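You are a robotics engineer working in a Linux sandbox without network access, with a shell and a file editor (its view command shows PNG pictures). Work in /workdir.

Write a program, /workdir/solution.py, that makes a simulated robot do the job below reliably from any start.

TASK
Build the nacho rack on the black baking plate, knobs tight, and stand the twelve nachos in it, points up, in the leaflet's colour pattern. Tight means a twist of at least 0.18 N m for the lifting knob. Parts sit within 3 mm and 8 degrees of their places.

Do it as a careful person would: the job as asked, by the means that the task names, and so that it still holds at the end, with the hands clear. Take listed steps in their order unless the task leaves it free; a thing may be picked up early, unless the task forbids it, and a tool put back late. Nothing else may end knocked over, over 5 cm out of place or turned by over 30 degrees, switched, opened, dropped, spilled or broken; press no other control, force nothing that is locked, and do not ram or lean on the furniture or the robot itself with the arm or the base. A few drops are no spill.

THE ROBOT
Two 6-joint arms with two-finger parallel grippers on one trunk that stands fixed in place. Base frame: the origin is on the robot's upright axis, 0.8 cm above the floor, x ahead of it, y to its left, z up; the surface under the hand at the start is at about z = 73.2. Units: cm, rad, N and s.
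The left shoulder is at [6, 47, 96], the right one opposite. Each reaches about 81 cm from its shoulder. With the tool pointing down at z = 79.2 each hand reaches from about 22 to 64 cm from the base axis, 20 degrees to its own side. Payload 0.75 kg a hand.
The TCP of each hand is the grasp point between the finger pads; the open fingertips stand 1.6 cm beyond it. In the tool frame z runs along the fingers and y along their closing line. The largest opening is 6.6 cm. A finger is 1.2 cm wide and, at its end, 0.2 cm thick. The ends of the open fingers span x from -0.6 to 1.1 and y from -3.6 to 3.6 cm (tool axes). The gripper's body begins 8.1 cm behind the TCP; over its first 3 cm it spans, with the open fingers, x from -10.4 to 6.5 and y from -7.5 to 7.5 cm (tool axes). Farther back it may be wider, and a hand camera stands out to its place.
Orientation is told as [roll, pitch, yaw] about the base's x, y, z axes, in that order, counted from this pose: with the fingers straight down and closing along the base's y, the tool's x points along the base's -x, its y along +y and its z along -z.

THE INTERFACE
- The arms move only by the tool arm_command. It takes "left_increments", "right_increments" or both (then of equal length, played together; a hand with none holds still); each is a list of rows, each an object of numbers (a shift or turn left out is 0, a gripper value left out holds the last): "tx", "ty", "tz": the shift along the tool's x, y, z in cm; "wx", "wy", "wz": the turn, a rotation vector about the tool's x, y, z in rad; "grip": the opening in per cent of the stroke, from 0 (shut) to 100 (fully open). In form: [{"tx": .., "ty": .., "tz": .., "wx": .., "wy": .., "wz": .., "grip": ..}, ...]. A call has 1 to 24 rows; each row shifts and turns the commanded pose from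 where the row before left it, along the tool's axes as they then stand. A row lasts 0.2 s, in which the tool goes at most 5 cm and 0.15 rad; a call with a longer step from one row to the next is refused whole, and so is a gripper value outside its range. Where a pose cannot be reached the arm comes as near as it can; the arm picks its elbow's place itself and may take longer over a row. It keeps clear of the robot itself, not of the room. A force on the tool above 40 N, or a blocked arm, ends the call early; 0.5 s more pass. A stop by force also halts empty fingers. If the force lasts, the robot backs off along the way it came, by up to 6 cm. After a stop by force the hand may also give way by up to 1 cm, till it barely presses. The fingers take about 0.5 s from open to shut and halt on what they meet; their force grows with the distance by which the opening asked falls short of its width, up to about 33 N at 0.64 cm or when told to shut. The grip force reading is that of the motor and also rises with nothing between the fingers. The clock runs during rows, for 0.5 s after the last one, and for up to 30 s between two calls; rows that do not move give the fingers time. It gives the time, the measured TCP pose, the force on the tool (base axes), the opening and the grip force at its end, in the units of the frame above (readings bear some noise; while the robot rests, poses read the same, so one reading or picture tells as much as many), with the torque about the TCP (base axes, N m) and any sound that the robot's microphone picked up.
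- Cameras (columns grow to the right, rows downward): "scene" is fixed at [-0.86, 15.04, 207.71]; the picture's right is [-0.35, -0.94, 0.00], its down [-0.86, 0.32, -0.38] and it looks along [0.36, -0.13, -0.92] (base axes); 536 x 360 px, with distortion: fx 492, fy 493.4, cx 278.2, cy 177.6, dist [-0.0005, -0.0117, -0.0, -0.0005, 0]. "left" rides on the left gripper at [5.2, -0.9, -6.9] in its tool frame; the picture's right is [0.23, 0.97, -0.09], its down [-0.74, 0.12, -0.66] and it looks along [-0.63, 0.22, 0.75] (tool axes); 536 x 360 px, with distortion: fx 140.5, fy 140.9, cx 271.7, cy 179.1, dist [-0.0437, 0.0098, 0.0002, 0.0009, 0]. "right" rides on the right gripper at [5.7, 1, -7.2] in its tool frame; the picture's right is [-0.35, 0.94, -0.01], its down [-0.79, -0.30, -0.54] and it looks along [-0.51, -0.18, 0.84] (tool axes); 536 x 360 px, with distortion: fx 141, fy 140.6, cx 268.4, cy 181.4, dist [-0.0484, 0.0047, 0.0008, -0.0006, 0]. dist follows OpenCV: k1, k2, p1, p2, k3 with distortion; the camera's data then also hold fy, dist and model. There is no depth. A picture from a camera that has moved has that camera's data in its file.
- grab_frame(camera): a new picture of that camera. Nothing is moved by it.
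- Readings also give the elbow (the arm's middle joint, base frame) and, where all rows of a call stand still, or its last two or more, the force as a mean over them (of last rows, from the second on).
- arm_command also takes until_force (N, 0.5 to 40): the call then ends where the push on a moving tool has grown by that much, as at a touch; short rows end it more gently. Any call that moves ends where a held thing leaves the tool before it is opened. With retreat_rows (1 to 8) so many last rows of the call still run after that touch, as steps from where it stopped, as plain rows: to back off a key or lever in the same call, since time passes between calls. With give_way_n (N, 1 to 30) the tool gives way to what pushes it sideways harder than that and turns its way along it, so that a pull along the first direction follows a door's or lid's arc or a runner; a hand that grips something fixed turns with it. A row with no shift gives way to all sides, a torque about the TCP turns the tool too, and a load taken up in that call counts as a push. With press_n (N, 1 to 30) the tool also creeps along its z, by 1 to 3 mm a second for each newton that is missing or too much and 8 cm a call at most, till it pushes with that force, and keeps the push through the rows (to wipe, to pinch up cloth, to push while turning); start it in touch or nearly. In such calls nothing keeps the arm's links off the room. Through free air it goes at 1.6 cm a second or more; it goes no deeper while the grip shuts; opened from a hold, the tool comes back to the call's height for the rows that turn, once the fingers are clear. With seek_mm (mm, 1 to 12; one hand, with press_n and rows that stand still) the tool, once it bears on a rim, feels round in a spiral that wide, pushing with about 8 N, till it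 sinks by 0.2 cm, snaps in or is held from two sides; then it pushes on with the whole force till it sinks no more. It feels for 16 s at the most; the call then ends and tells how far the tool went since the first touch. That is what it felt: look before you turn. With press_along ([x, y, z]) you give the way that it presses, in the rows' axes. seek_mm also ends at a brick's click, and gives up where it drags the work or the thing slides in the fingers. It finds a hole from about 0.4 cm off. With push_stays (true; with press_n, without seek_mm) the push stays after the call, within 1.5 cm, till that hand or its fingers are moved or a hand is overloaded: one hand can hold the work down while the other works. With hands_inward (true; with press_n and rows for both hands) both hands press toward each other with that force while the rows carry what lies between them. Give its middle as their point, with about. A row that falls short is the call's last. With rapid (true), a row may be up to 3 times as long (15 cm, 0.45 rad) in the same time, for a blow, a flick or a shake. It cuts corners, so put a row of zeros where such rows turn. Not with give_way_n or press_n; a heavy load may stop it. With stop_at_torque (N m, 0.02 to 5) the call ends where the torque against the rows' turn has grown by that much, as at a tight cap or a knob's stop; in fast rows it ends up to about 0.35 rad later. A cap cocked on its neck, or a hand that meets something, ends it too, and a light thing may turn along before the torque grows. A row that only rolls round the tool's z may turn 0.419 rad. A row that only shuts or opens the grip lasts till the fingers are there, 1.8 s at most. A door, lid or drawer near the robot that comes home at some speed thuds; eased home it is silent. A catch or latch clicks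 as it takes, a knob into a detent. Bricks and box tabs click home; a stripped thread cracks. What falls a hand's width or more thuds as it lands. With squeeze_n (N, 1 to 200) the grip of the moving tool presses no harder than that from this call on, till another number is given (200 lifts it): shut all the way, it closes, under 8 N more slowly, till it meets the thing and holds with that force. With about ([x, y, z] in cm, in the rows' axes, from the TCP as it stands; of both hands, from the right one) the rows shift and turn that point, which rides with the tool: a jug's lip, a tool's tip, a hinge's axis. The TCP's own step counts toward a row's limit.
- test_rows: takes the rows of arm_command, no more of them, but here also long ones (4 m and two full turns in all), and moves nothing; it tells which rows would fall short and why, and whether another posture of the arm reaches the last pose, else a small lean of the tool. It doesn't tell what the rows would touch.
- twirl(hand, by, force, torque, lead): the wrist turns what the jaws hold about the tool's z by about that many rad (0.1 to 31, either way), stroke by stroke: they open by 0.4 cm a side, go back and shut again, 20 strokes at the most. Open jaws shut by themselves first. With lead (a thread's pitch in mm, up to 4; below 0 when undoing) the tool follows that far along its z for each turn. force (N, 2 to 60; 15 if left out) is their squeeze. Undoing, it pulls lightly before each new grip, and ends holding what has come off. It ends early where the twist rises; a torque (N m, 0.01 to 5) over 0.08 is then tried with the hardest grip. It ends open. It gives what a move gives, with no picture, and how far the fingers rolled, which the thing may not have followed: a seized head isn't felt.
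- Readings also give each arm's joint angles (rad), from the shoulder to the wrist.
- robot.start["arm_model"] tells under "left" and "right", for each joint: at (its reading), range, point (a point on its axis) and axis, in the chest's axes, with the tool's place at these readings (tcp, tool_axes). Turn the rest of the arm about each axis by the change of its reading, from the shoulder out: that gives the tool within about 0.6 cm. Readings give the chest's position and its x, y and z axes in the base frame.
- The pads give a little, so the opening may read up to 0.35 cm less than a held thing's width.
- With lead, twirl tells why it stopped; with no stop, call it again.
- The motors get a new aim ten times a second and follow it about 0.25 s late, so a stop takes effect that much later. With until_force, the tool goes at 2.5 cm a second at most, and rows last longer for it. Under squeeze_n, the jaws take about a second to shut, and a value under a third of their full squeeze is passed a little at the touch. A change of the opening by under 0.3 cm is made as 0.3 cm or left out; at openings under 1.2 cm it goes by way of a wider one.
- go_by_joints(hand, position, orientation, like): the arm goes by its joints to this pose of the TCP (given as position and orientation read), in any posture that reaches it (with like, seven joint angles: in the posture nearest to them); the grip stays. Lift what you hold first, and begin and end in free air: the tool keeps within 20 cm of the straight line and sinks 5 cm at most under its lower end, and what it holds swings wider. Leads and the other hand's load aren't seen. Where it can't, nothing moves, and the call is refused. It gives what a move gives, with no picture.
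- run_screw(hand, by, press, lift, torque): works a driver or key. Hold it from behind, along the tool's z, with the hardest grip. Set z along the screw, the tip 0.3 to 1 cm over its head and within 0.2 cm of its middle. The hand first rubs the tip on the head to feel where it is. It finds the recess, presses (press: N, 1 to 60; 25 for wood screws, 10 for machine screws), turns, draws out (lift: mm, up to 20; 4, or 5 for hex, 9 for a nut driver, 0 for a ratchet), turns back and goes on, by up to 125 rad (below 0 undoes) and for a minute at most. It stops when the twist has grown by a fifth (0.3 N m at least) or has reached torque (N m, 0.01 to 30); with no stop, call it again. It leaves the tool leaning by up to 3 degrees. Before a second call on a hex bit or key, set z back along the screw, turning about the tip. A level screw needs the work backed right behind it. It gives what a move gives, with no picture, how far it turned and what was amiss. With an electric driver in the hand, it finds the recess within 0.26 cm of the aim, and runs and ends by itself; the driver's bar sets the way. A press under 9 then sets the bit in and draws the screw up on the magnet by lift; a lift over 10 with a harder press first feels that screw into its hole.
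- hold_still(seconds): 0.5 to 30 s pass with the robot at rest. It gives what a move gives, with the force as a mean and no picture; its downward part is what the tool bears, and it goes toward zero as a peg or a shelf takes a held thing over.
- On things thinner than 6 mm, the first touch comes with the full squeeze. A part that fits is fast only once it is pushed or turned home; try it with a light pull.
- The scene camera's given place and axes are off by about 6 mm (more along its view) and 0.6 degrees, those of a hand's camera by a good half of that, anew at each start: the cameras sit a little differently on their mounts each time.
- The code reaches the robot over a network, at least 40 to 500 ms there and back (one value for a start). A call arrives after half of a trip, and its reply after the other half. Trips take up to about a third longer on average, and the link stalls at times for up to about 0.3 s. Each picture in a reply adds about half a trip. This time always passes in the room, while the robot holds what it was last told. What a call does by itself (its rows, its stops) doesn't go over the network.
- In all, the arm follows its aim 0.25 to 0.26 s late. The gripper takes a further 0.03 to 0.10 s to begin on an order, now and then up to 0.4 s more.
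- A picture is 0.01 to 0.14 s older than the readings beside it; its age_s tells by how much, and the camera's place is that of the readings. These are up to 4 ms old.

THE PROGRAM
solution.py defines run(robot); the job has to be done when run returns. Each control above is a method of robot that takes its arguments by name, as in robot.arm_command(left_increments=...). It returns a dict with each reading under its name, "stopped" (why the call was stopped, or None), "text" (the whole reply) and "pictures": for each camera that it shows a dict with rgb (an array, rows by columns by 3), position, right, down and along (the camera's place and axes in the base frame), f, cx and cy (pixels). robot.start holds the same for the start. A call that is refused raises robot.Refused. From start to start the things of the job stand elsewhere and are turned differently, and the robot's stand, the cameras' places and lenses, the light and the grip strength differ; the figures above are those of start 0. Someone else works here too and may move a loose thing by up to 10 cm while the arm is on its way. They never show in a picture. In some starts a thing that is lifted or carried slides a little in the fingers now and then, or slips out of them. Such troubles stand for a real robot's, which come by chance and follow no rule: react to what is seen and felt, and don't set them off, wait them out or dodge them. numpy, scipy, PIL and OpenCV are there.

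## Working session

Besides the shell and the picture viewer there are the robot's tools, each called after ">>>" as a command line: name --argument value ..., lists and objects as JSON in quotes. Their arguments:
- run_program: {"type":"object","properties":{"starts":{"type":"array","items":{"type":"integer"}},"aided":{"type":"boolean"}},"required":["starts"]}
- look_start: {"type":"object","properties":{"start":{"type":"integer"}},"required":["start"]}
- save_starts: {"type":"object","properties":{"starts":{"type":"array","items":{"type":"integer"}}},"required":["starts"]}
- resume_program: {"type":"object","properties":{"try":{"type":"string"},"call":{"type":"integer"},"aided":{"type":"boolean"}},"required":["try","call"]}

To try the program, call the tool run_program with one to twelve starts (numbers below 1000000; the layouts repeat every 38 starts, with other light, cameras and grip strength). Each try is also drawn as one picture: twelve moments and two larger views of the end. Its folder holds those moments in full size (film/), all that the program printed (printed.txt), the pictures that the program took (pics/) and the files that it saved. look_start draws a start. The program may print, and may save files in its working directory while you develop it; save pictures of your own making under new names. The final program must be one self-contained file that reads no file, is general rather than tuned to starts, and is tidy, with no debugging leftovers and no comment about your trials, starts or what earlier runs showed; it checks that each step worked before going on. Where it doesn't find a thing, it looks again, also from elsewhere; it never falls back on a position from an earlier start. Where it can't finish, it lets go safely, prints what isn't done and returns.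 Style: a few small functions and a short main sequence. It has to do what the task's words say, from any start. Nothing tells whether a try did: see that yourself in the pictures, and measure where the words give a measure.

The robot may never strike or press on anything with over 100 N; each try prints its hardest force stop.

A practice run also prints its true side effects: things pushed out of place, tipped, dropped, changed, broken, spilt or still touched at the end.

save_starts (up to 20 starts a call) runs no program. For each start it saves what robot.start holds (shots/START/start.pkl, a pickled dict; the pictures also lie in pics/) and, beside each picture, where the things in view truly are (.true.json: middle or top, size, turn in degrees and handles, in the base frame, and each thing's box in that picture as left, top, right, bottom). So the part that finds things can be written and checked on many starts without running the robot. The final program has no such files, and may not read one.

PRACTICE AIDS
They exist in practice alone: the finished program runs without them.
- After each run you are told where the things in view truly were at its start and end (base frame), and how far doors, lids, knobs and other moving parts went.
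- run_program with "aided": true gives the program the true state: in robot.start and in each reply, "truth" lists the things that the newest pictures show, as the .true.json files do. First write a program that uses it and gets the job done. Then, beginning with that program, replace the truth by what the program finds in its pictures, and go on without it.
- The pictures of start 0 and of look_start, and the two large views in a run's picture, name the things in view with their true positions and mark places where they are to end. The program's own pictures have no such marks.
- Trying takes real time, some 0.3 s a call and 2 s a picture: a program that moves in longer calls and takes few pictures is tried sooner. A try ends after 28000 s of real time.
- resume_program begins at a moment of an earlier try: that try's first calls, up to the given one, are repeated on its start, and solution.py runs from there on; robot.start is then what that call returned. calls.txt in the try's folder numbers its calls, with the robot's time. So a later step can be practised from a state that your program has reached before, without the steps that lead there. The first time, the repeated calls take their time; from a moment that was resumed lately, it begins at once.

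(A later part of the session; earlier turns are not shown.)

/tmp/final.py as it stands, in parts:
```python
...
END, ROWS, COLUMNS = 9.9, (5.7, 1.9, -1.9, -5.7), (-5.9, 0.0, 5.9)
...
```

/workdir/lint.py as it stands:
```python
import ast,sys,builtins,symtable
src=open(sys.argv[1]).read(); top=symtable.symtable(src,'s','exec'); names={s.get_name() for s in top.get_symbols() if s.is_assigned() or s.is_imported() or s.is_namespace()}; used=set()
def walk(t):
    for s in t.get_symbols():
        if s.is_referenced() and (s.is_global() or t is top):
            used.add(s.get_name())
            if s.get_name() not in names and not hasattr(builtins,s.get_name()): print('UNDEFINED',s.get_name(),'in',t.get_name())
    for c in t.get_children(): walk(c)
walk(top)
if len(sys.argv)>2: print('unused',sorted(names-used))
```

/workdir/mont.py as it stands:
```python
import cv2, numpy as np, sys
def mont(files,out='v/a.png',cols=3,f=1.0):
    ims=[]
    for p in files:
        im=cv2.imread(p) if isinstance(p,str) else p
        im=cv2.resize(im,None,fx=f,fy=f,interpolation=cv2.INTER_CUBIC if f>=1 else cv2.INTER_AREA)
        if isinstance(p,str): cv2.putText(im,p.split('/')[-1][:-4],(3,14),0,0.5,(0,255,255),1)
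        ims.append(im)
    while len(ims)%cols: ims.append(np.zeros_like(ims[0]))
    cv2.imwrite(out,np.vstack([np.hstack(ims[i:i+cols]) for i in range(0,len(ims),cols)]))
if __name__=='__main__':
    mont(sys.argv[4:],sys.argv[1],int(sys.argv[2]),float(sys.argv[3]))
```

View /workdir/v/b.png

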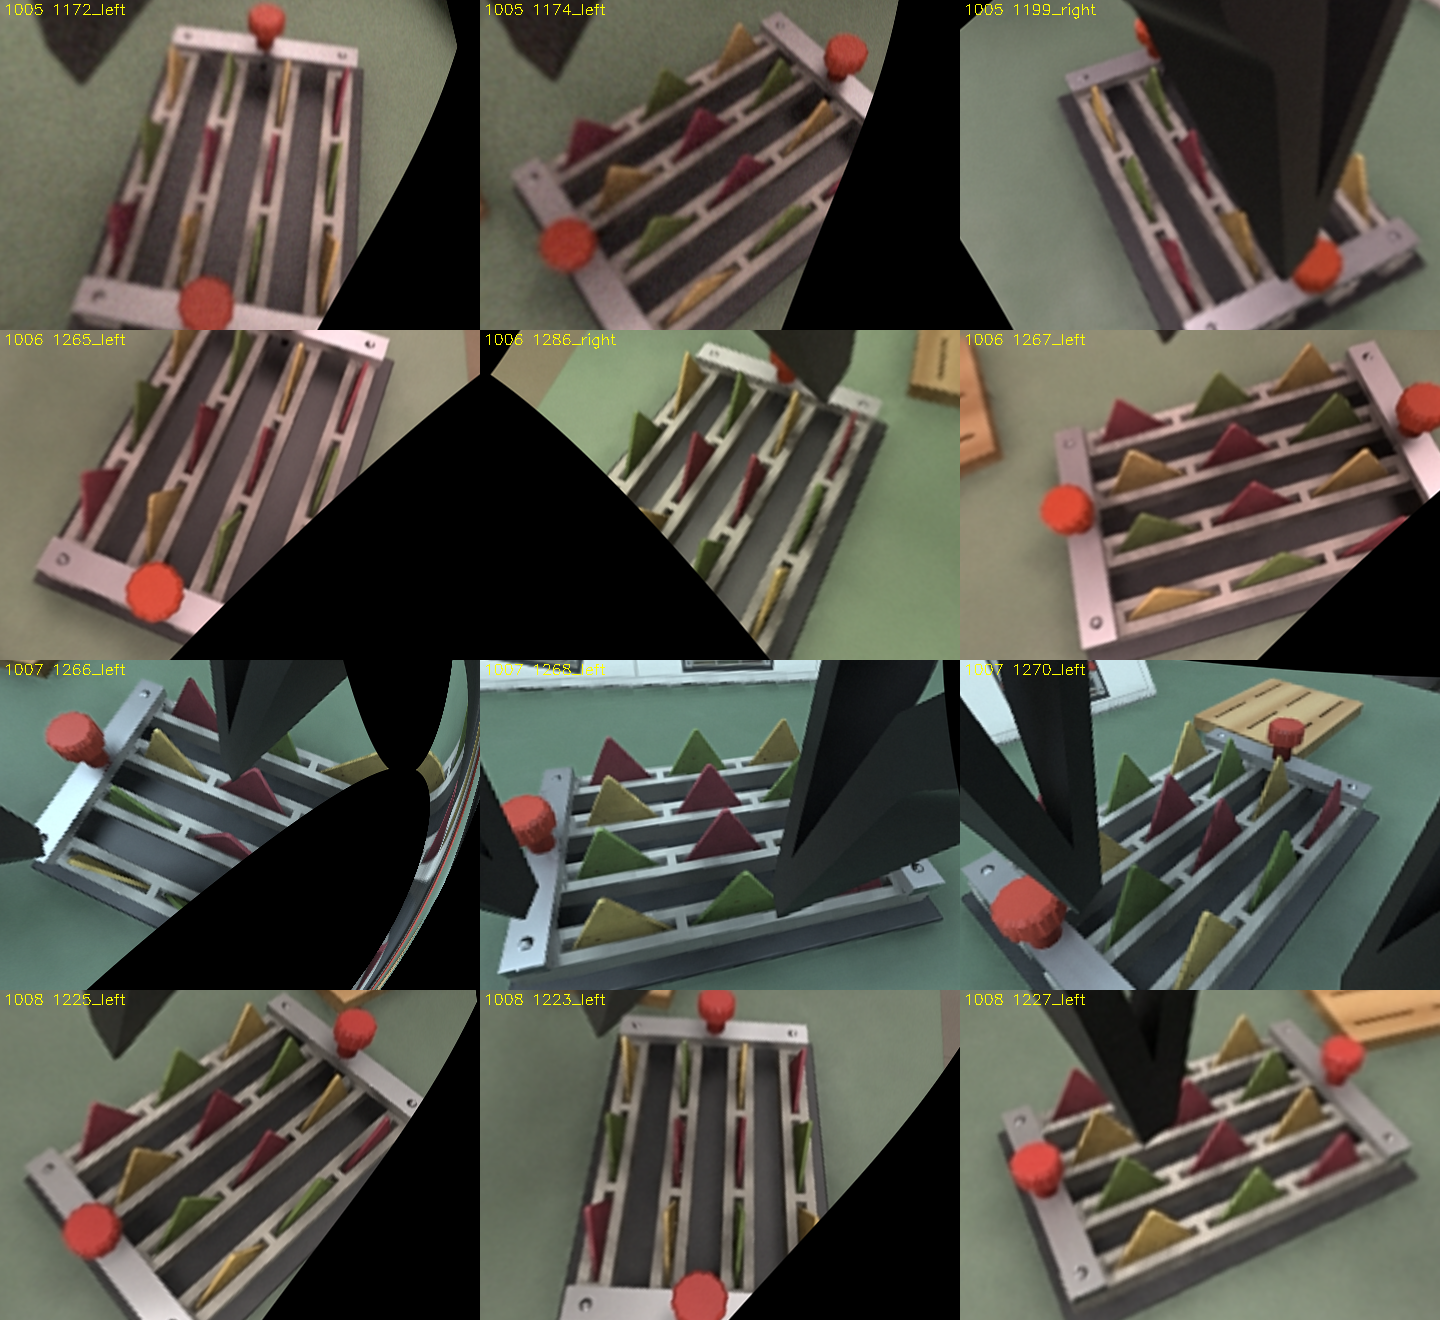

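View /workdir/v/c.png

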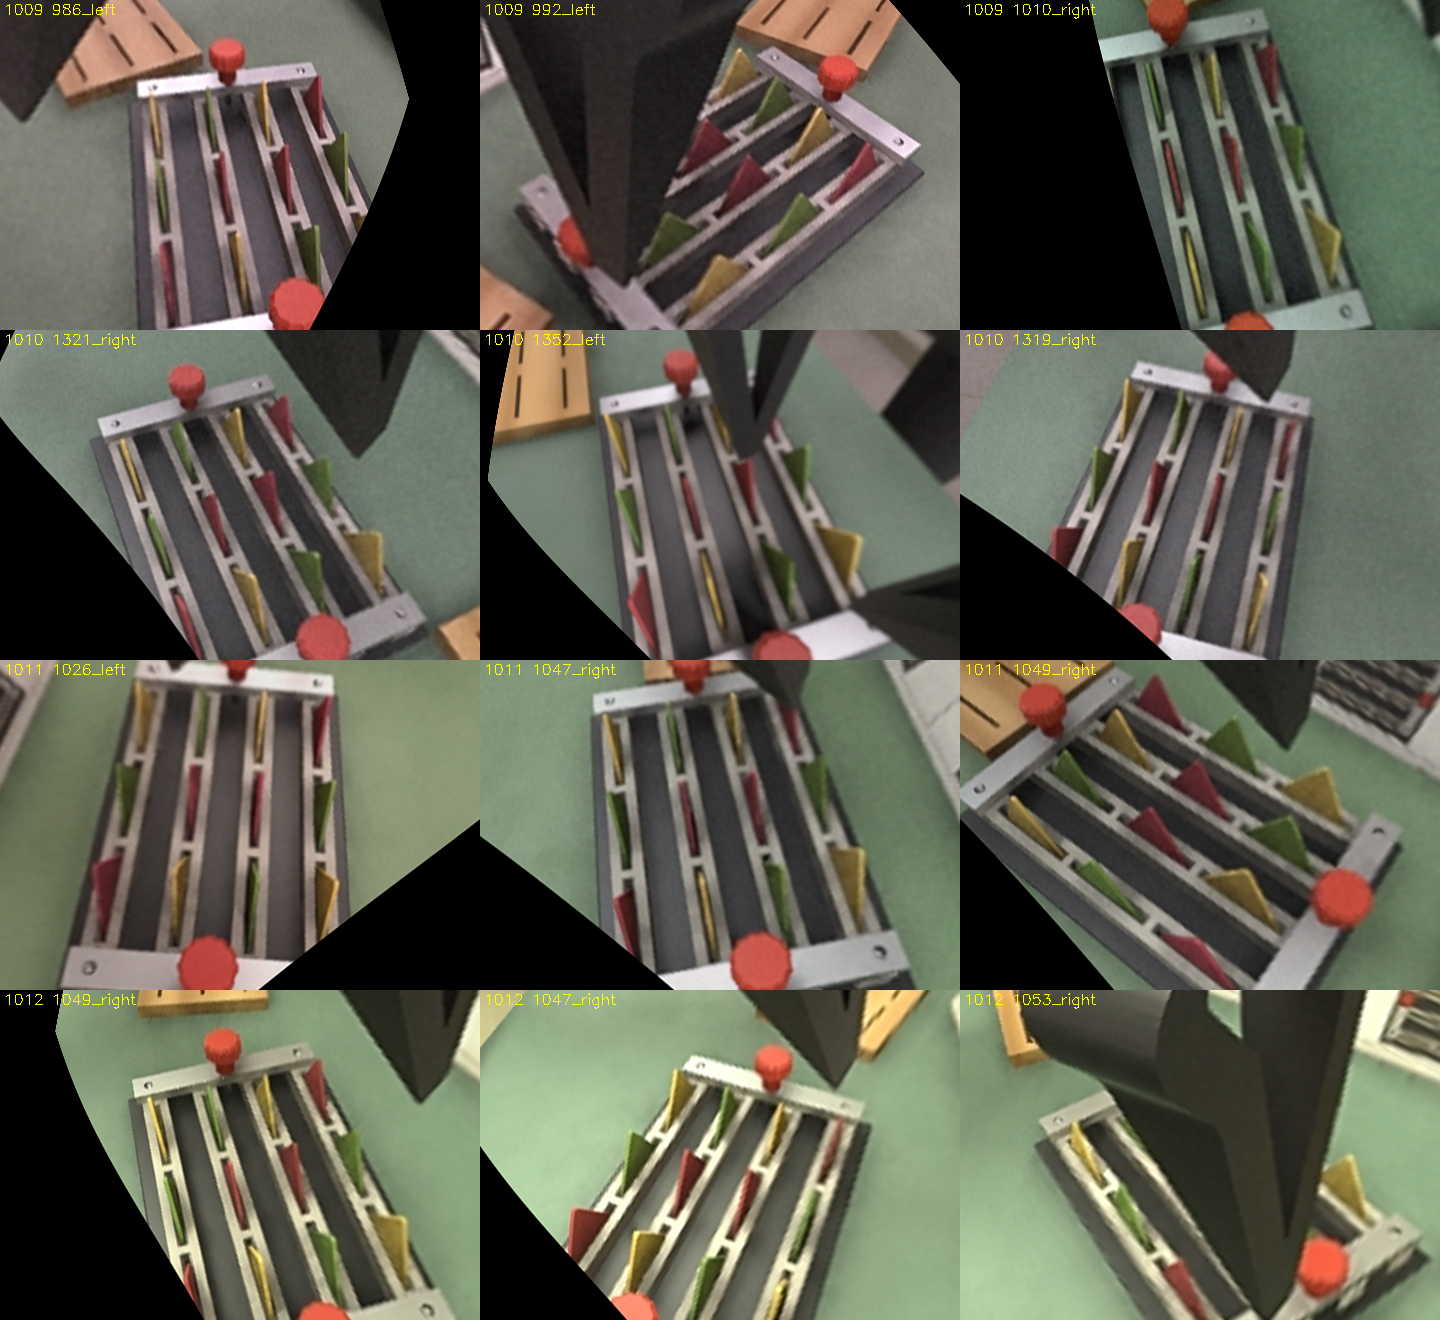

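```bash
cd /workdir && cat > exp/end039.py <<'EOF'
import numpy as np
# plate x y z yaw | 4 rails | 2 bars | nachos with colour
D={
1001:"41.9 1.0 -84|43.8 1.1,40.0 0.7,36.3 0.3,47.5 1.5|40.7 10.8,42.9 -8.8|G 44.4 -4.6,G 39.4 6.5,G 36.3 0.3,G 47.6 1.4,R 46.9 7.4,R 36.9 -5.6,R 40.0 0.6,R 43.8 1.1,Y 40.6 -5.2",
1002:"38.9 1.3 -116|44.5 -1.4,37.1 2.1,40.7 0.4,33.4 4.0|43.6 10.8,34.2 -8.3|G 39.8 7.8,G 33.3 3.8,G 38.0 -5.3,G 44.5 -1.3,R 40.7 0.5,R 47.2 4.3,R 37.1 2.2,Y 43.5 6.2,Y 34.2 -3.5",
1003:"43.4 -4.4 -84|49.5 -3.8,41.4 -4.6,45.4 -4.2,37.3 -5.0|42.3 6.1,44.5 -14.8|G 40.7 1.5,G 37.3 -5.0,G 49.5 -3.8,G 46.1 -10.6,R 48.8 2.4,R 41.4 -4.4,R 38.1 -11.5,R 45.3 -4.2,Y 42.0 -10.8",
1004:"35.1 6.2 -97|33.2 6.5,37.1 6.0,40.9 5.5,29.3 6.9|36.5 16.3,33.9 -3.9|G 36.3 0.1,G 29.3 6.9,G 40.9 5.3,G 33.9 12.4,R 41.7 11.7,R 33.1 6.4,R 28.5 1.0,R 37.1 6.1,Y 30.2 12.8",
1005:"38.7 -0.5 -114|40.4 -1.3,43.7 -2.8,33.7 1.9,37.0 0.3|42.7 8.3,34.7 -9.3|G 37.9 -6.6,G 39.4 5.4,G 33.7 1.7,G 43.8 -2.7,R 31.2 -3.5,R 37.0 0.3,R 40.5 -1.2,R 46.2 2.5,Y 41.4 -7.9",
1006:"42.3 2.0 -114|47.6 -0.3,40.6 2.8,44.0 1.2,37.1 4.3|46.3 11.1,38.3 -7.1|G 41.6 -4.2,G 37.0 4.4,G 43.1 8.3,G 47.5 -0.4,R 40.7 2.9,R 34.6 -1.1,R 44.0 1.3,R 50.0 5.1,Y 38.2 -2.6",
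1007:"41.0 0.4 -78|42.8 0.7,39.2 0.1,35.6 -0.7,46.5 1.6|39.2 9.8,43.0 -9.0|G 38.0 5.8,G 35.6 -0.7,G 46.4 1.7,G 44.0 -4.8,R 42.8 0.8,R 45.4 7.1,R 39.3 0.0,R 36.7 -6.3,Y 40.4 -5.6",
1008:"41.9 -0.1 -90|43.7 -0.1,39.9 -0.2,47.6 -0.2,36.2 0.0|41.9 9.7,41.9 -10.0|G 47.7 -0.2,G 40.0 5.6,G 36.1 -0.2,G 43.7 -6.0,R 43.8 0.0,R 47.7 5.7,R 39.9 -0.3,R 36.1 -5.8,Y 43.8 5.7",
1009:"35.5 -2.4 -97|41.0 -3.0,37.3 -2.6,33.6 -2.1,30.0 -1.8|36.6 7.1,34.3 -12.0|G 36.6 -8.3,G 30.0 -1.9,G 34.2 3.7,G 41.0 -3.1,R 41.7 2.5,R 33.7 -2.0,R 37.3 -2.5,R 29.3 -7.4,Y 40.3 -8.9",
1010:"42.7 1.1 -104|47.9 -0.3,41.0 1.6,44.4 0.6,37.5 2.4|45.0 10.0,40.3 -7.8|G 43.0 -4.6,G 37.5 2.3,G 47.8 -0.4,G 42.3 7.0,R 49.2 4.9,R 36.1 -2.9,R 40.9 1.4,R 44.4 0.7,Y 38.9 7.7",
1011:"43.9 1.4 -87|49.9 1.7,46.0 1.4,37.9 1.1,42.0 1.3|43.4 11.8,44.5 -9.0|G 37.9 1.2,G 49.9 1.8,G 46.2 -4.7,G 41.6 7.5,R 45.9 1.3,R 49.6 7.9,R 38.2 -5.3,R 41.9 1.1,Y 50.2 -4.4",
1012:"40.2 1.1 -111|42.0 0.4,45.6 -0.9,38.4 1.8,34.9 3.1|43.6 10.5,36.7 -8.2|G 39.9 -5.2,G 34.9 3.0,G 40.5 7.2,G 45.5 -1.0,R 32.8 -2.6,R 47.7 4.8,R 38.4 1.7,R 42.0 0.5,Y 44.0 5.8,",
}
PAT=["RGY","YRG","GRY","YGR"]; ROWS=[5.7,1.9,-1.9,-5.7]; COL=[5.9,0,-5.9]
c=lambda s:complex(*map(float,s.split()[-2:]))
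for k,s in D.items():
    p,r,b,n=s.strip(',').split('|'); P=complex(*map(float,p.split()[:2]))
    b=[c(t) for t in b.split(',')]; u=(b[0]-b[1])/19.8   # left direction * scale
    f=u*-1j
    er=max(min(abs(c(t)-P-f*y) for y in ROWS) for t in r.split(','))
    en=[min(abs(c(t)-P-f*y-u*x) for y,row in zip(ROWS,PAT) for x,col in zip(COL,row) if col==t[0]) for t in n.split(',')]
    print(k,'scale %.3f'%abs(u),'rail %.2f'%er,'bars %.2f'%abs((b[0]+b[1])/2-P),'nachos',np.round(en,2))
EOF
python exp/end039.py; grep -v "arm_command$\|grab_frame$" runs/039_start1002/calls.txt | head; grep -n "def \|^[A-Z_, ]* = " src/j_skills.py
```

```text
1001 scale 0.996 rail 0.14 bars 0.10 nachos [0.05 0.13 0.08 0.24 0.07 0.13 0.19 0.11 0.17]
1002 scale 1.075 rail 0.11 bars 0.05 nachos [0.12 0.23 0.07 0.15 0.11 0.01 0.03 0.12 0.07]
1003 scale 1.061 rail 0.09 bars 0.05 nachos [0.12 0.09 0.09 0.19 0.07 0.21 0.25 0.11 0.06]
1004 scale 1.029 rail 0.08 bars 0.10 nachos [0.17 0.05 0.15 0.08 0.23 0.08 0.07 0.16 0.22]
1005 scale 0.976 rail 0.12 bars 0.00 nachos [0.14 0.11 0.12 0.11 0.08 0.03 0.13 0.08 0.15]
1006 scale 1.004 rail 0.06 bars 0.00 nachos [0.06 0.11 0.2  0.1  0.2  0.08 0.08 0.08 0.06]
1007 scale 0.969 rail 0.14 bars 0.10 nachos [0.17 0.01 0.21 0.07 0.04 0.12 0.11 0.02 0.08]
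1008 scale 0.995 rail 0.15 bars 0.05 nachos [0.16 0.17 0.16 0.1  0.1  0.15 0.23 0.21 0.07]
1009 scale 0.972 rail 0.10 bars 0.07 nachos [0.05 0.16 0.24 0.04 0.13 0.18 0.13 0.03 0.15]
1010 scale 0.930 rail 0.09 bars 0.05 nachos [0.06 0.17 0.15 0.17 0.15 0.09 0.18 0.05 0.1 ]
1011 scale 1.052 rail 0.15 bars 0.05 nachos [0.12 0.08 0.02 0.02 0.21 0.04 0.19 0.19 0.08]
1012 scale 1.007 rail 0.08 bars 0.07 nachos [0.08 0.12 0.14 0.14 0.12 0.13 0.06 0.06 0.22]
4:LIGHT, FIRM = 5, 8
6:TIGHT = 0.33, 0.29, 0.25, 0.21, 0.18
9:def hop(arm, goal):
21:def offset(pose, goal):
27:def close_in(arm, pose, goal, lever, tolerance, watched):
48:def sink(arm, pose, step, drop, lever):
52:def check_present(arm, *things):
64:def grips(arm, thing, grasp):
69:def check_grip(arm, thing):
74:def reach_for(arm, thing, grasp):
79:    def over(*heights):
90:def touch_down(arm):
98:def take(arm, thing, grasp):
112:def lower(arm, thing, place, lever):
124:def insert(arm, thing, place, lever):
139:def set_down(arm, thing, place):
145:    def over(*heights):
165:def twist(arm, plate):
179:def tighten(arm, knob, place):
204:def let_go(arm, thing, place):
220:def lay_on_table(thing, foot, doubt, way_round=np.eye(4)):
226:def make_way(world, *working):
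232:def pass_over(giver, thing):
248:def show(arm):
264:def carry(world, way):
282:def back_off(world):
298:def clear_hands(world):
309:def lay_aside(world, thing, kept_free=np.False_):
```

```bash
cd /workdir && python - <<'EOF'
import glob,cv2
from mont import mont
fs=[sorted(glob.glob(f'runs/039_start{k}/film/11_*'))[0] for k in range(1001,1013)]
ims=[]
for k,f in zip(range(1001,1013),fs):
    im=cv2.imread(f); print(im.shape,end=' ')
    cv2.putText(im,str(k),(3,16),0,0.6,(0,255,255),2); ims.append(im)
mont(ims,'v/a.png',3,1.0 if ims[0].shape[1]<600 else 536/ims[0].shape[1])
EOF
```

```text
(400, 640, 3) (400, 640, 3) (400, 640, 3) (400, 640, 3) (400, 640, 3) (400, 640, 3) (400, 640, 3) (400, 640, 3) (400, 640, 3) (400, 640, 3) (400, 640, 3) (400, 640, 3) 
```

View /workdir/v/a.png

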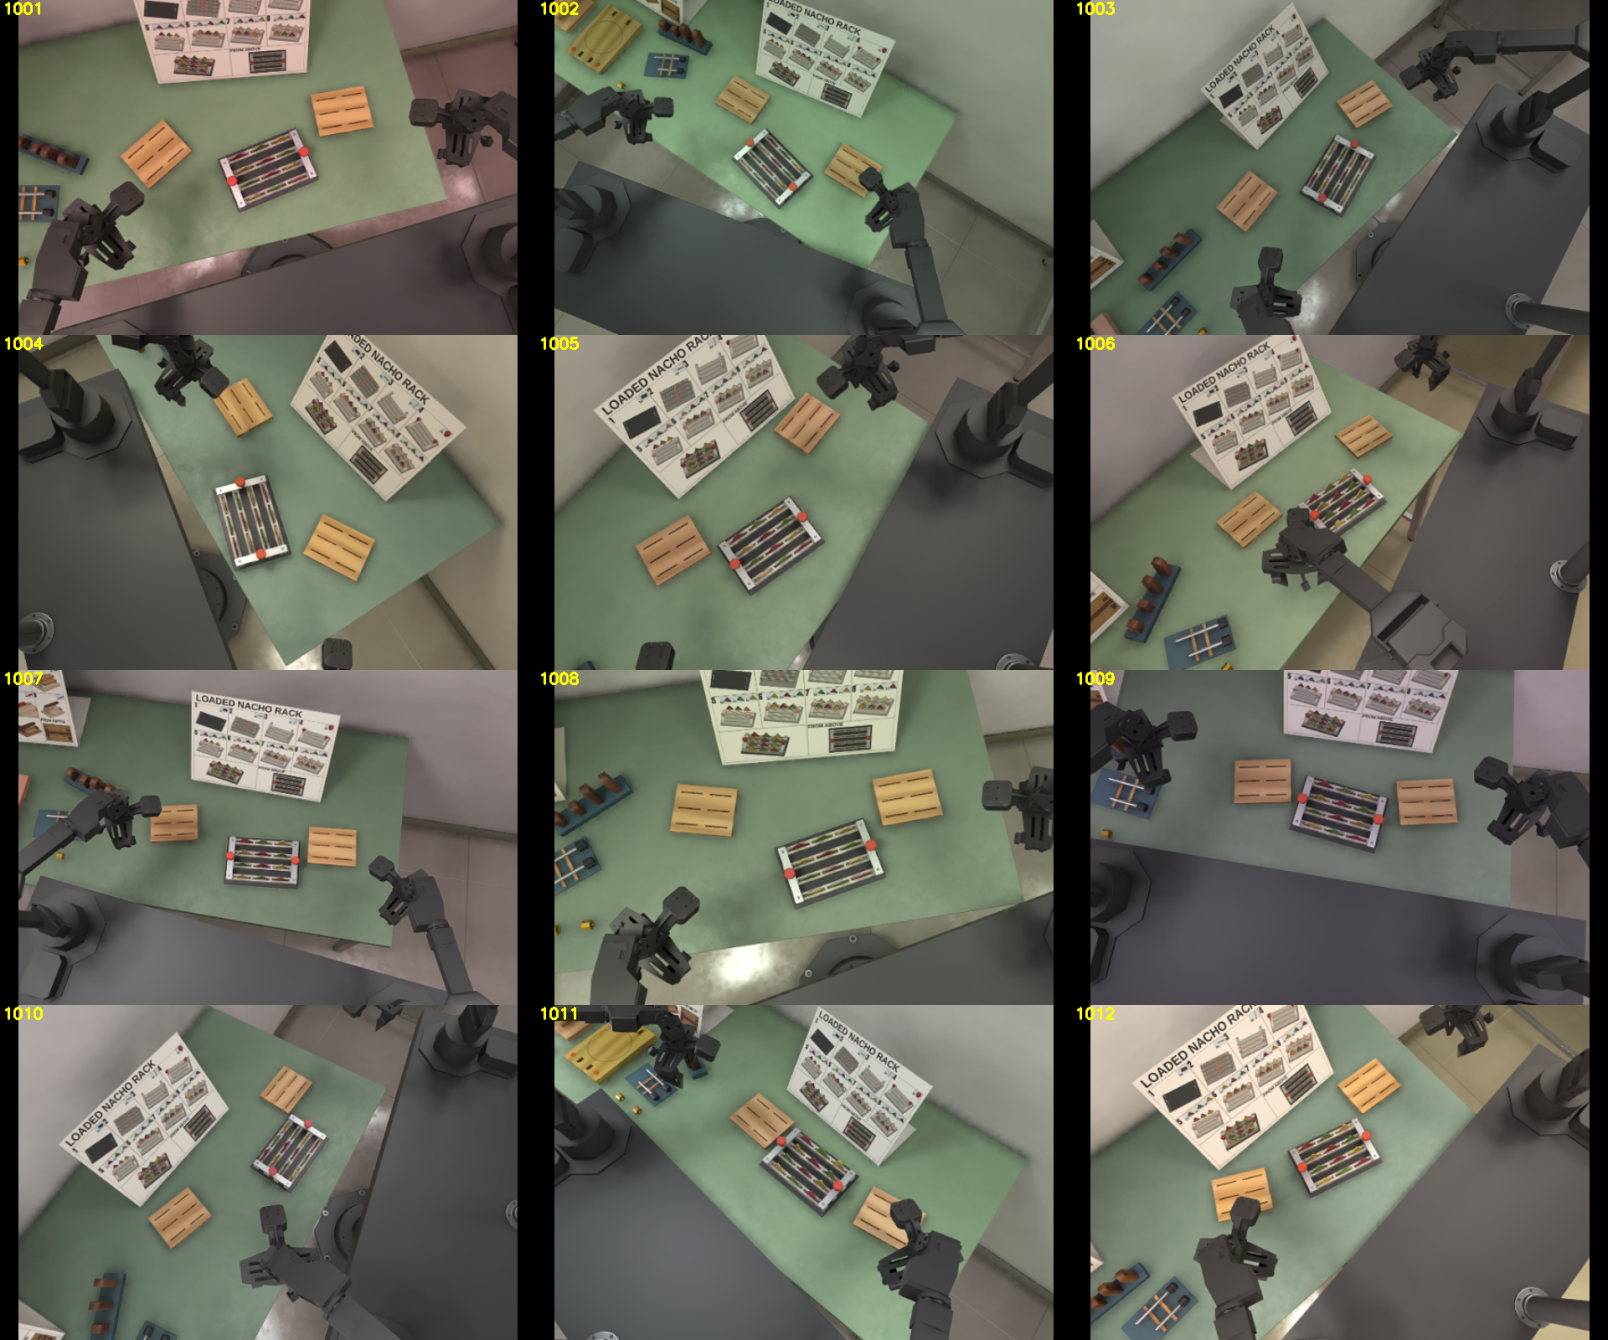

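```bash
cd /workdir; cat src/j_skills.py
```

```text
# ---------------------------------------------------------------- carrying things

# Upward forces, friction included, at which the hand counts as touching and as pressing.
LIGHT, FIRM = 5, 8
# The twist to be read, in N m: well over what is asked, and nearer to it each time that the pads slip first.
TIGHT = 0.33, 0.29, 0.25, 0.21, 0.18


def hop(arm, goal):
    """Takes the tool to a pose, high enough for the hand and its load to pass over everything."""
    start, points, load = arm.tool.pose, hand_points(arm.width), arm.load
    if load:
        points = np.vstack([points, apply(inv(start), load.points)])
    heights = cv2.dilate(relief(arm.world), np.ones((11, 11))) + 2
    way = [start] + arm.line(arm.angles(start), arm.angles(goal), 2)
    low = max(pose[2, 3] - clearance(heights, apply(pose, points)) for pose in way)
    rise = [shift(z=low - start[2, 3]) @ start] if low > start[2, 3] + 0.3 else []
    arm.move(*rise, shift(z=max(low - goal[2, 3], 2)) @ goal, goal)


def offset(pose, goal):
    """How far a frame is up a goal's z axis, and the step that would put it squarely on that axis."""
    above = (inv(goal) @ pose)[2, 3]
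    return above, step_of(inv(pose) @ goal @ shift(z=above))


def close_in(arm, pose, goal, lever, tolerance, watched):
    """Brings a frame that rides with the tool down onto a goal in ever shorter steps; both are given by functions.

    Tells how far above and how far off to the side it ended, with a turn counted at the given lever.
    """
    for count in range(18):
        if count in (0, 2):
            check_present(arm, *watched)
        above, error = offset(pose(), goal())
        off = np.hypot(error[0], abs(error[1]) + lever * abs(error[5]))
        trace("close", above, off, error, arm.force)
        if above < (0.12 if off < tolerance else -0.08):
            break
        before = arm.angles(arm.reading)
        sink(arm, pose(), 0.7 * error, np.clip(above - 1.3, np.clip(0.6 * above, 0.03, 0.4), 0.7 if off > 0.4 else 1.5), lever)
        if arm.force @ goal()[:3, 2] > FIRM:
            return offset(pose(), goal())[0], off
        arm.anchor(before)
    return above, off


def sink(arm, pose, step, drop, lever):
    arm.nudge(pose, step - np.r_[0, 0, drop, 0, 0, 0], np.array([50, 50, 33, 80, 80 + 5 * lever, 50 * lever]))


def check_present(arm, *things):
    """Looks, and objects if one of the things is plainly not where it was."""
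    things = [thing for thing in things if thing.shape in COLOURS]
    view = arm.world.look(arm, *things)
    for thing in things:
        match = view.matches.get(thing)
        trace("  see", thing.shape.name, match and (match.count, match.share, match.quality, match.doubt))
        enough = 0.3 if thing.shape not in NACHOS else 0.15 * (thing.parent is arm.world.table)
        if match and match.count and match.share > 0.25 and match.quality < enough:
            raise Trouble(f"the {thing.shape.name} is not where it was")


def grips(arm, thing, grasp):
    width = thickness(thing, grasp)
    return max(0.05, width - 0.45) < arm.width < width + 0.5


def check_grip(arm, thing):
    if not grips(arm, thing, inv(thing.local)):
        raise Trouble(f"the {thing.shape.name} is not in the {arm.name} hand")


def reach_for(arm, thing, grasp):
    """Brings the tool to a pose on a thing: from as nearly above as its closing line allows, or head on to the other hand."""
    up = (0, 0, -1) if thing.held else (thing.pose @ grasp)[2, :3]
    lead = turn(y=np.arctan2(up[0], up[2]))

    def over(*heights):
        return [thing.pose @ grasp @ lead @ shift(z=height) @ inv(lead) for height in heights]

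    arm.move(*over(12, HOVER)) if thing.held else hop(arm, *over(HOVER))
    for _ in range(3):
        if close_in(arm, lambda: arm.tool.pose @ lead, lambda: thing.pose @ grasp @ lead, 2, 0.2, [thing, thing.parent])[0] < 0.6:
            return
        arm.move(*over(HOVER + 1.5, HOVER), pace=1.0)
    raise Trouble(f"the {arm.name} hand does not get down to the {thing.shape.name}")


def touch_down(arm):
    """Lowers the fingertips by a few millimetres more, or till they touch."""
    for _ in range(4):
        if arm.force[2] < LIGHT:
            sink(arm, arm.tool.pose, np.zeros(6), -0.16, 2)
            trace("touch", arm.tool.pose[2, 3] - arm.world.level, arm.force)


def take(arm, thing, grasp):
    arm.grip(opening(thing, grasp))
    reach_for(arm, thing, grasp)
    if by_edges(thing, grasp):
        touch_down(arm)
    arm.grip(0, squeeze_n=7 if by_edges(thing, grasp) else 24 if thing.shape in NACHOS else 200)
    slip = step_of(inv(arm.tool.pose) @ thing.pose @ grasp) * (1, 0, 1, 0, 1, 0)
    trace("grip", arm.width, slip)
    if thing.held and not grips(arm, thing, grasp):
        raise Trouble(f"the {arm.name} hand has missed the {thing.shape.name}")
    thing.put(arm.tool, frame(slip) @ inv(squared(thing, grasp)), IN_HAND)
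    check_grip(arm, thing)


def lower(arm, thing, place, lever):
    """Goes on down till the thing is home or bears on something, and tells how far above its seat it is."""
    for _ in range(16):
        above, error = offset(place.foot(thing), place.pose)
        entered = above < place.depth * thing.size - 0.45
        trace("lower", above, error, arm.force)
        if above < 0.08 or arm.force[2] > (FIRM if entered else LIGHT):
            break
        sink(arm, place.foot(thing), 0.7 * error, min(above + 0.05, 0.5 if entered else 0.3), lever)
    return above if abs(error[1]) < 0.5 else np.inf


def insert(arm, thing, place, lever):
    """Lowers the held thing into its place, feeling round for the way in where it bears on a rim. Tells whether it went in."""
    beside, home, inside = (0.12, 0.88, 0.92) if thing.shape is KNOB else (-np.inf, 0.22, 0.58)
    before, above = np.inf, lower(arm, thing, place, lever)
    for enough in (home, inside):
        if enough < above < before - 0.3:
            reply = arm.send([{}] * 3, press_n=6, seek_mm=4, press_along=(-arm.tool.pose[2, :3]).tolist())
            trace("seek", reply["stopped"], arm.force)
            arm.command = arm.reading
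            place.parent.loosen(PLAY_LYING / 10)
            check_present(arm, thing, place.parent)
            before, above = above, lower(arm, thing, place, lever)
    return beside < above < inside


def set_down(arm, thing, place):
    """Lowers the held thing onto a place, with a new approach where it has ended too far off to the side."""
    lever = 0.5 if thing.shape is KNOB else max(2, thing.shape.radius - 1)
    watched = [thing, place.parent] if place.depth else []
    entry = shift(z=place.depth * thing.size + 0.2)

    def over(*heights):
        return [place.pose @ entry @ shift(z=height) @ place.way_round @ inv(thing.local) for height in heights]

    hop(arm, *over(2))
    for _ in range(4):
        check_grip(arm, thing)
        _, off = close_in(arm, lambda: place.foot(thing), lambda: place.pose @ entry, lever, 0.08 if place.depth else 1, watched)
        if not place.depth:
            lower(arm, thing, place, lever)
            return
        if not suits(inv(thing.local), thing.shape, place):
            raise Trouble(f"the {thing.shape.name} has shifted in the hand")
        if off < 0.2 and insert(arm, thing, place, lever):
            return
        arm.move(*over(3, 1.6), pace=1.0)
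        if off < 0.2:
            break
    raise Trouble(f"the {thing.shape.name} does not go into its place")


def twist(arm, plate):
    """Twists a seated knob bit by bit, till the plate turns along or the pads lose it. Tells the twist that it bears."""
    arm.grip(0, squeeze_n=200)
    start, width, twists = plate.pose, arm.width, collections.deque([0] * 4, 4)
    for _ in range(12):
        if np.mean(twists) < TIGHT[0] and abs(yaw_of(inv(start) @ plate.pose)) < 0.1 and arm.width > width - 0.05:
            arm.roll(0.12, 0.045, rests=2)
            twists.append(arm.moment[2])
            trace("twist", "%.3f" % arm.rolled, arm.moment, arm.force, arm.width)
            if twists[-1] > 0.2:
                arm.world.look(arm, plate)
    return np.mean(twists)


def tighten(arm, knob, place):
    """Runs the held knob down its stud stroke by stroke, with a grip that slips before the thread can strip."""
    height, wanted = norm(knob.local[:3, 3]), iter(TIGHT)
    for stroke in range(18):
        arm.grip(0, squeeze_n=16)
        stopped = arm.roll(2.6 - arm.rolled, 0.4, ahead=0.08, stop_at_torque=0.1)
        trace("stroke", bool(stopped), arm.rolled, arm.moment, arm.force, arm.width, step_of(inv(place.pose) @ arm.tool.pose)[:3])
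        check_grip(arm, knob)
        seated = stopped and knob.pose[2, 3] < place.pose[2, 3] + 0.3
        if seated and arm.rolled < 1.4 and twist(arm, place.parent) >= next(wanted, TIGHT[-1]):
            return
        if stopped or not stroke:
            arm.ease()
        arm.grip(3.8)
        knob.put(place.parent, shift(z=0.2) @ place.seat, spread(0.02, 0.3, 0.3, 0))
        place.parent.loosen(PLAY_LYING / 50)
        arm.roll(-2.85 - arm.rolled, 0.41)
        check_present(arm, knob, place.parent)
        error = apply(knob.pose, (0, 0, height)) - arm.tool.pose[:3, 3]
        trace("knob", step_of(inv(place.pose) @ knob.pose), error)
        if norm(error) > 0.15:
            arm.world.drive({arm: [shift(*error) @ arm.command]})
    raise Trouble("a knob does not get tight")


def let_go(arm, thing, place):
    arm.ease()
    arm.grip(opening(thing, inv(thing.local)))
    if place.depth:
        thing.put(place.parent, place.seat, IN_SLOT if thing.shape in NACHOS else spread(0.03, 0.03, 0.1, 0.2))
        place.parent.loosen(PLAY_LYING / 50)
    else:
        lay_on_table(thing, place.foot(thing), 0.12, place.way_round)
    thing.fitted = thing.shape in NACHOS and place.depth > 0
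    arm.move(shift(z=HOVER) @ arm.tool.pose, pace=1.0)
    check_present(arm, thing, thing.parent)
    trace("left", place.miss(thing), step_of(inv(place.pose) @ thing.pose))
    if place.depth and place.miss(thing) < 0.5:
        thing.fit(place.parent, place.seat)


def lay_on_table(thing, foot, doubt, way_round=np.eye(4)):
    """Notes that a thing lies on the table under an upright frame, within a share of its usual play."""
    thing.put(thing.world.table, shift(*foot[:2, 3]) @ turn(z=yaw_of(foot)) @ way_round, np.zeros(6))
    thing.loosen(doubt * thing.world.play(thing))


def make_way(world, *working):
    for arm in world.arms:
        if arm not in working and norm(arm.tool.pose[:3, 3] - rest_pose(world, arm)[:3, 3]) > 5:
            hop(arm, rest_pose(world, arm))


def pass_over(giver, thing):
    """Hands a thing to the other hand, which takes it by its top."""
    _, pose, grasp = meeting(giver, thing, inv(thing.local))
    if pose is None:
        raise Trouble(f"the {thing.shape.name} cannot be handed over")
    width = opening(thing, inv(thing.local))
    hop(giver, pose @ inv(thing.local))
    check_present(giver, thing)
    take(giver.other, thing, grasp)
    giver.grip(width)
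    giver.move(giver.tool.pose @ shift(z=-4), pace=1.0)
    check_present(giver, thing)
    giver.move(giver.tool.pose @ shift(z=-8))
    make_way(giver.world, giver.other)


def show(arm):
    """Holds a nacho up for the other hand's camera, which sees its face and so how it sits in the fingers."""
    world, nacho = arm.world, arm.load
    make_way(world, arm)
    hop(arm, downward(36, 8 * arm.side, world.level + 15))
    arm.other.grip(6.6)
    hop(arm.other, downward(36, -6 * arm.side, world.level + 17, 90 * arm.side, 45))
    nacho.loosen(world.play(nacho))
    match = world.look(arm.other, nacho).matches[nacho]
    trace("shown", match.quality, match.share, match.step[:6])
    make_way(world, arm)
    if not match.sound:
        lay_aside(world, nacho)
        raise Trouble(f"the {nacho.shape.name} cannot be made out in the hand")


def carry(world, way):
    _, thing, arm, grasp, place = way
    trace("CARRY", thing.shape.name, thing.pose[:3, 3], "to", place and place.pose[:3, 3], arm.name, way[0], grasp[:3, 3], grasp[:3, 2])
    make_way(world, arm)
    if not thing.held:
        take(arm, thing, grasp)
    on_stud = thing.shape is KNOB and place and place.depth
    if not (on_stud and place.miss(thing) < 1):
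        if arm.tool.pose[2, 3] < world.level + 10:
            arm.move(shift(z=HOVER) @ arm.tool.pose, pace=1.0)
        if not place:
            return pass_over(arm, thing)
        set_down(arm, thing, place)
    if on_stud:
        tighten(arm, thing, place)
    let_go(arm, thing, place)


def back_off(world):
    """Frees the hands of whatever they do not carry, and draws them clear of the work and of each other."""
    for arm in sorted(world.arms, key=lambda arm: bool(arm.load)):
        load = arm.load
        if load and not grips(arm, load, inv(load.local)):
            load.lose()
        elif load and load.shape is KNOB and world.plate.distance(load.pose[:3, 3]) < 0.1:
            load.put(world.plate, inv(world.plate.pose) @ load.pose, np.zeros(6))
        if not arm.load:
            arm.grip(arm.width + 1.2 * arm.squeezing)
        if arm.tool.pose[2, 3] < world.level + 12:
            arm.move(shift(z=6) @ arm.tool.pose, pace=1.0)
        elif norm((arm.tool.pose - arm.other.tool.pose)[:3, 3]) < 15:
            arm.move(arm.tool.pose @ shift(z=-9), pace=1.0)


def clear_hands(world):
    """Lays down what the hands carry, except for a nacho that is held by its faces."""
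    for arm in world.arms:
        if arm.load and not arm.load.pinched:
            lay_aside(world, arm.load)
    make_way(world)
    for arm in world.arms:
        if not arm.load:
            arm.grip(6.6)


def lay_aside(world, thing, kept_free=np.False_):
    way = way_aside(world, thing, kept_free)
    if way.cost < np.inf:
        carry(world, way)
```

```bash
cd /workdir && cat exp/x_main.py; cat exp/chk.py; cat build.sh
```

```text
import pickle, time, traceback, zlib, sys
np.set_printoptions(precision=2,suppress=True,linewidth=200)
CAP=2600
class Cap(Exception): pass
def export(W):
    N=W.nodes
    return dict(scale=W.scale,cov=np.float64(W.covariance),maps=(getattr(W,'surface',None),W.hills),arms=[{k:getattr(a,k) for k in('mount','gain','command','reading','width')} for a in W.arms],homes={N.index(b):h for b,h in getattr(W,'homes',{}).items()},
      nodes=[(n.shape and n.shape.name,N.index(n.parent) if n.parent else None,n.local,n.span,n.fitted) for n in N])
STATES={}; _shoot=World.shoot
def shoot(W,arm):
    if isinstance(W.robot,Spy): STATES[len(W.robot.log)+1]=(sys._getframe(1+(sys._getframe(2).f_code.co_name=='look_closely')).f_code.co_name,zlib.compress(pickle.dumps(export(W)),1))
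    return _shoot(W,arm)
World.shoot=shoot
class Spy:
    def __init__(s,r): s.r=r; s.start=r.start; s.Refused=r.Refused; s.log=[]; s.t=0; s.calls=0
    def __getattr__(s,name):
        def f(**kw):
            if s.t>CAP: raise Cap
            out=getattr(s.r,name)(**kw); s.t=out.get('time_s',s.t); rec=dict(out)
            if rec.get('pictures'): rec['pictures']={k:dict(p,rgb=cv2.imencode('.png',p['rgb'])[1]) for k,p in rec['pictures'].items()}
            s.log.append((name,kw,rec))
            odd=[l for l in out.get('text','').split('\n') if 'sound' in l.lower() or 'out of reach' in l]
            if out.get('stopped') or odd: trace('!!',out.get('stopped'),odd)
            return out
        return f
LINES=[]; SPY=[None]
def fmt(a):
    if isinstance(a,(float,np.floating)): return '%.2f'%a
    if isinstance(a,(tuple,list)): return '('+' '.join(map(fmt,a))+')'
    if isinstance(a,np.ndarray) and a.shape==(6,): a=a*[1,1,1,1/DEG,1/DEG,1/DEG]
    if isinstance(a,np.ndarray): return '['+' '.join('%.2f'%x for x in a.ravel())+']'
    return str(a)
def trace(*a):
    s=SPY[0]; LINES.append('%d t%.0f '%((len(s.log),s.t) if s else (0,0))+' '.join(map(fmt,a)))
job=run
def run(robot):
    robot=SPY[0]=Spy(robot); t0=time.process_time()
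    try: job(robot)
    except Exception as e: trace(traceback.format_exc()); print('EXC',repr(e)[:200])
    finally:
        print('calls',len(robot.log),'t %.0f cpu %.0f'%(robot.t,time.process_time()-t0))
        open('trace.txt','w').write('\n'.join(LINES)+'\n'); pickle.dump(dict(start=dict(robot.start),log=robot.log),open('log.pkl','wb')); pickle.dump(STATES,open('states.pkl','wb'))
# chk.py NNN : end state of aided runs from the truth of the last 46 calls; plus troubles
import sys,pickle,glob,numpy as np,re
PAT='RGYYRGGRYYGR'; COL={'beetroot nacho':'R','spinach nacho':'G','corn nacho':'Y'}
for d in sorted(glob.glob(f'/workdir/runs/{sys.argv[1]}*'),key=lambda d:int(d.split('start')[1])):
    try: L=pickle.load(open(d+'/log.pkl','rb'))['log']
    except Exception as e: print(d,e); continue
    T=[]
    for n,k,r in L[:-47:-1]:
        for t in r.get('truth') or []:
            if not any(u['name']==t['name'] and np.linalg.norm(np.subtract(u['centre'],t['centre']))<1.5 for u in T): T.append(t)
    s=d.split('/')[-1]+' '+' '.join(open(d+'/printed.txt').read().strip().split('\n')[-2:])[:90]
    P=[t for t in T if t['name']=='baking plate']
    N=[t for t in T if t['name'] in COL and P and np.linalg.norm(np.subtract(t['centre'],P[0]['centre']))<12]
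    if len(N)>2:
        p=P[0]; k=p['size'][0]/23; a=np.radians(p['yaw']); a=a if np.sin(a)<0 else a+np.pi
        X=np.array([np.subtract(t['centre'],p['centre'])[:2] for t in N])@np.array([[np.cos(a),-np.sin(a)],[np.sin(a),np.cos(a)]])
        c=np.round(X[:,0]/5.9/k).astype(int); r=np.round((5.7-X[:,1]/k)/3.8).astype(int); G=np.c_[c*5.9,5.7-3.8*r]*k; E=X-G; t=G[:,::-1]*[-1,1]; E-=t*(t*E).sum()/(t*t).sum()
        ok=sum(0<=i<4 and PAT[3*i+j+1]==COL[n['name']] for i,j,n in zip(r,c,N)); z=np.array([n['foot_top_z'][0] for n in N])-p['foot_top_z'][0]-1.4*k
        s+=' | nachos %d/%d off %.2f %.2f z %.1f..%.1f tilt %s'%(ok,len(N),*abs(E).max(0),z.min(),z.max(),sorted({n['tilt'] for n in N}))
    print(s)
    tr=[re.sub(r' t\d+ TROUBLE','',l.strip())[:60] for l in open(d+'/trace.txt') if 'TROUBLE' in l or 'Traceback' in l]
    nf=sum('FOUND' in l for l in open(d+'/trace.txt'))
    print('     finds',nf,'; '.join(tr[:6]),'...%d'%len(tr) if len(tr)>6 else '')
#!/bin/bash
# usage: build.sh [extra file appended after the sources] ; OUT=file to write elsewhere
cd /workdir; cat src/[a-z]_*.py $@ > ${OUT:-solution.py}
python lint.py ${OUT:-solution.py} | grep -v "UNDEFINED trace"; true
```

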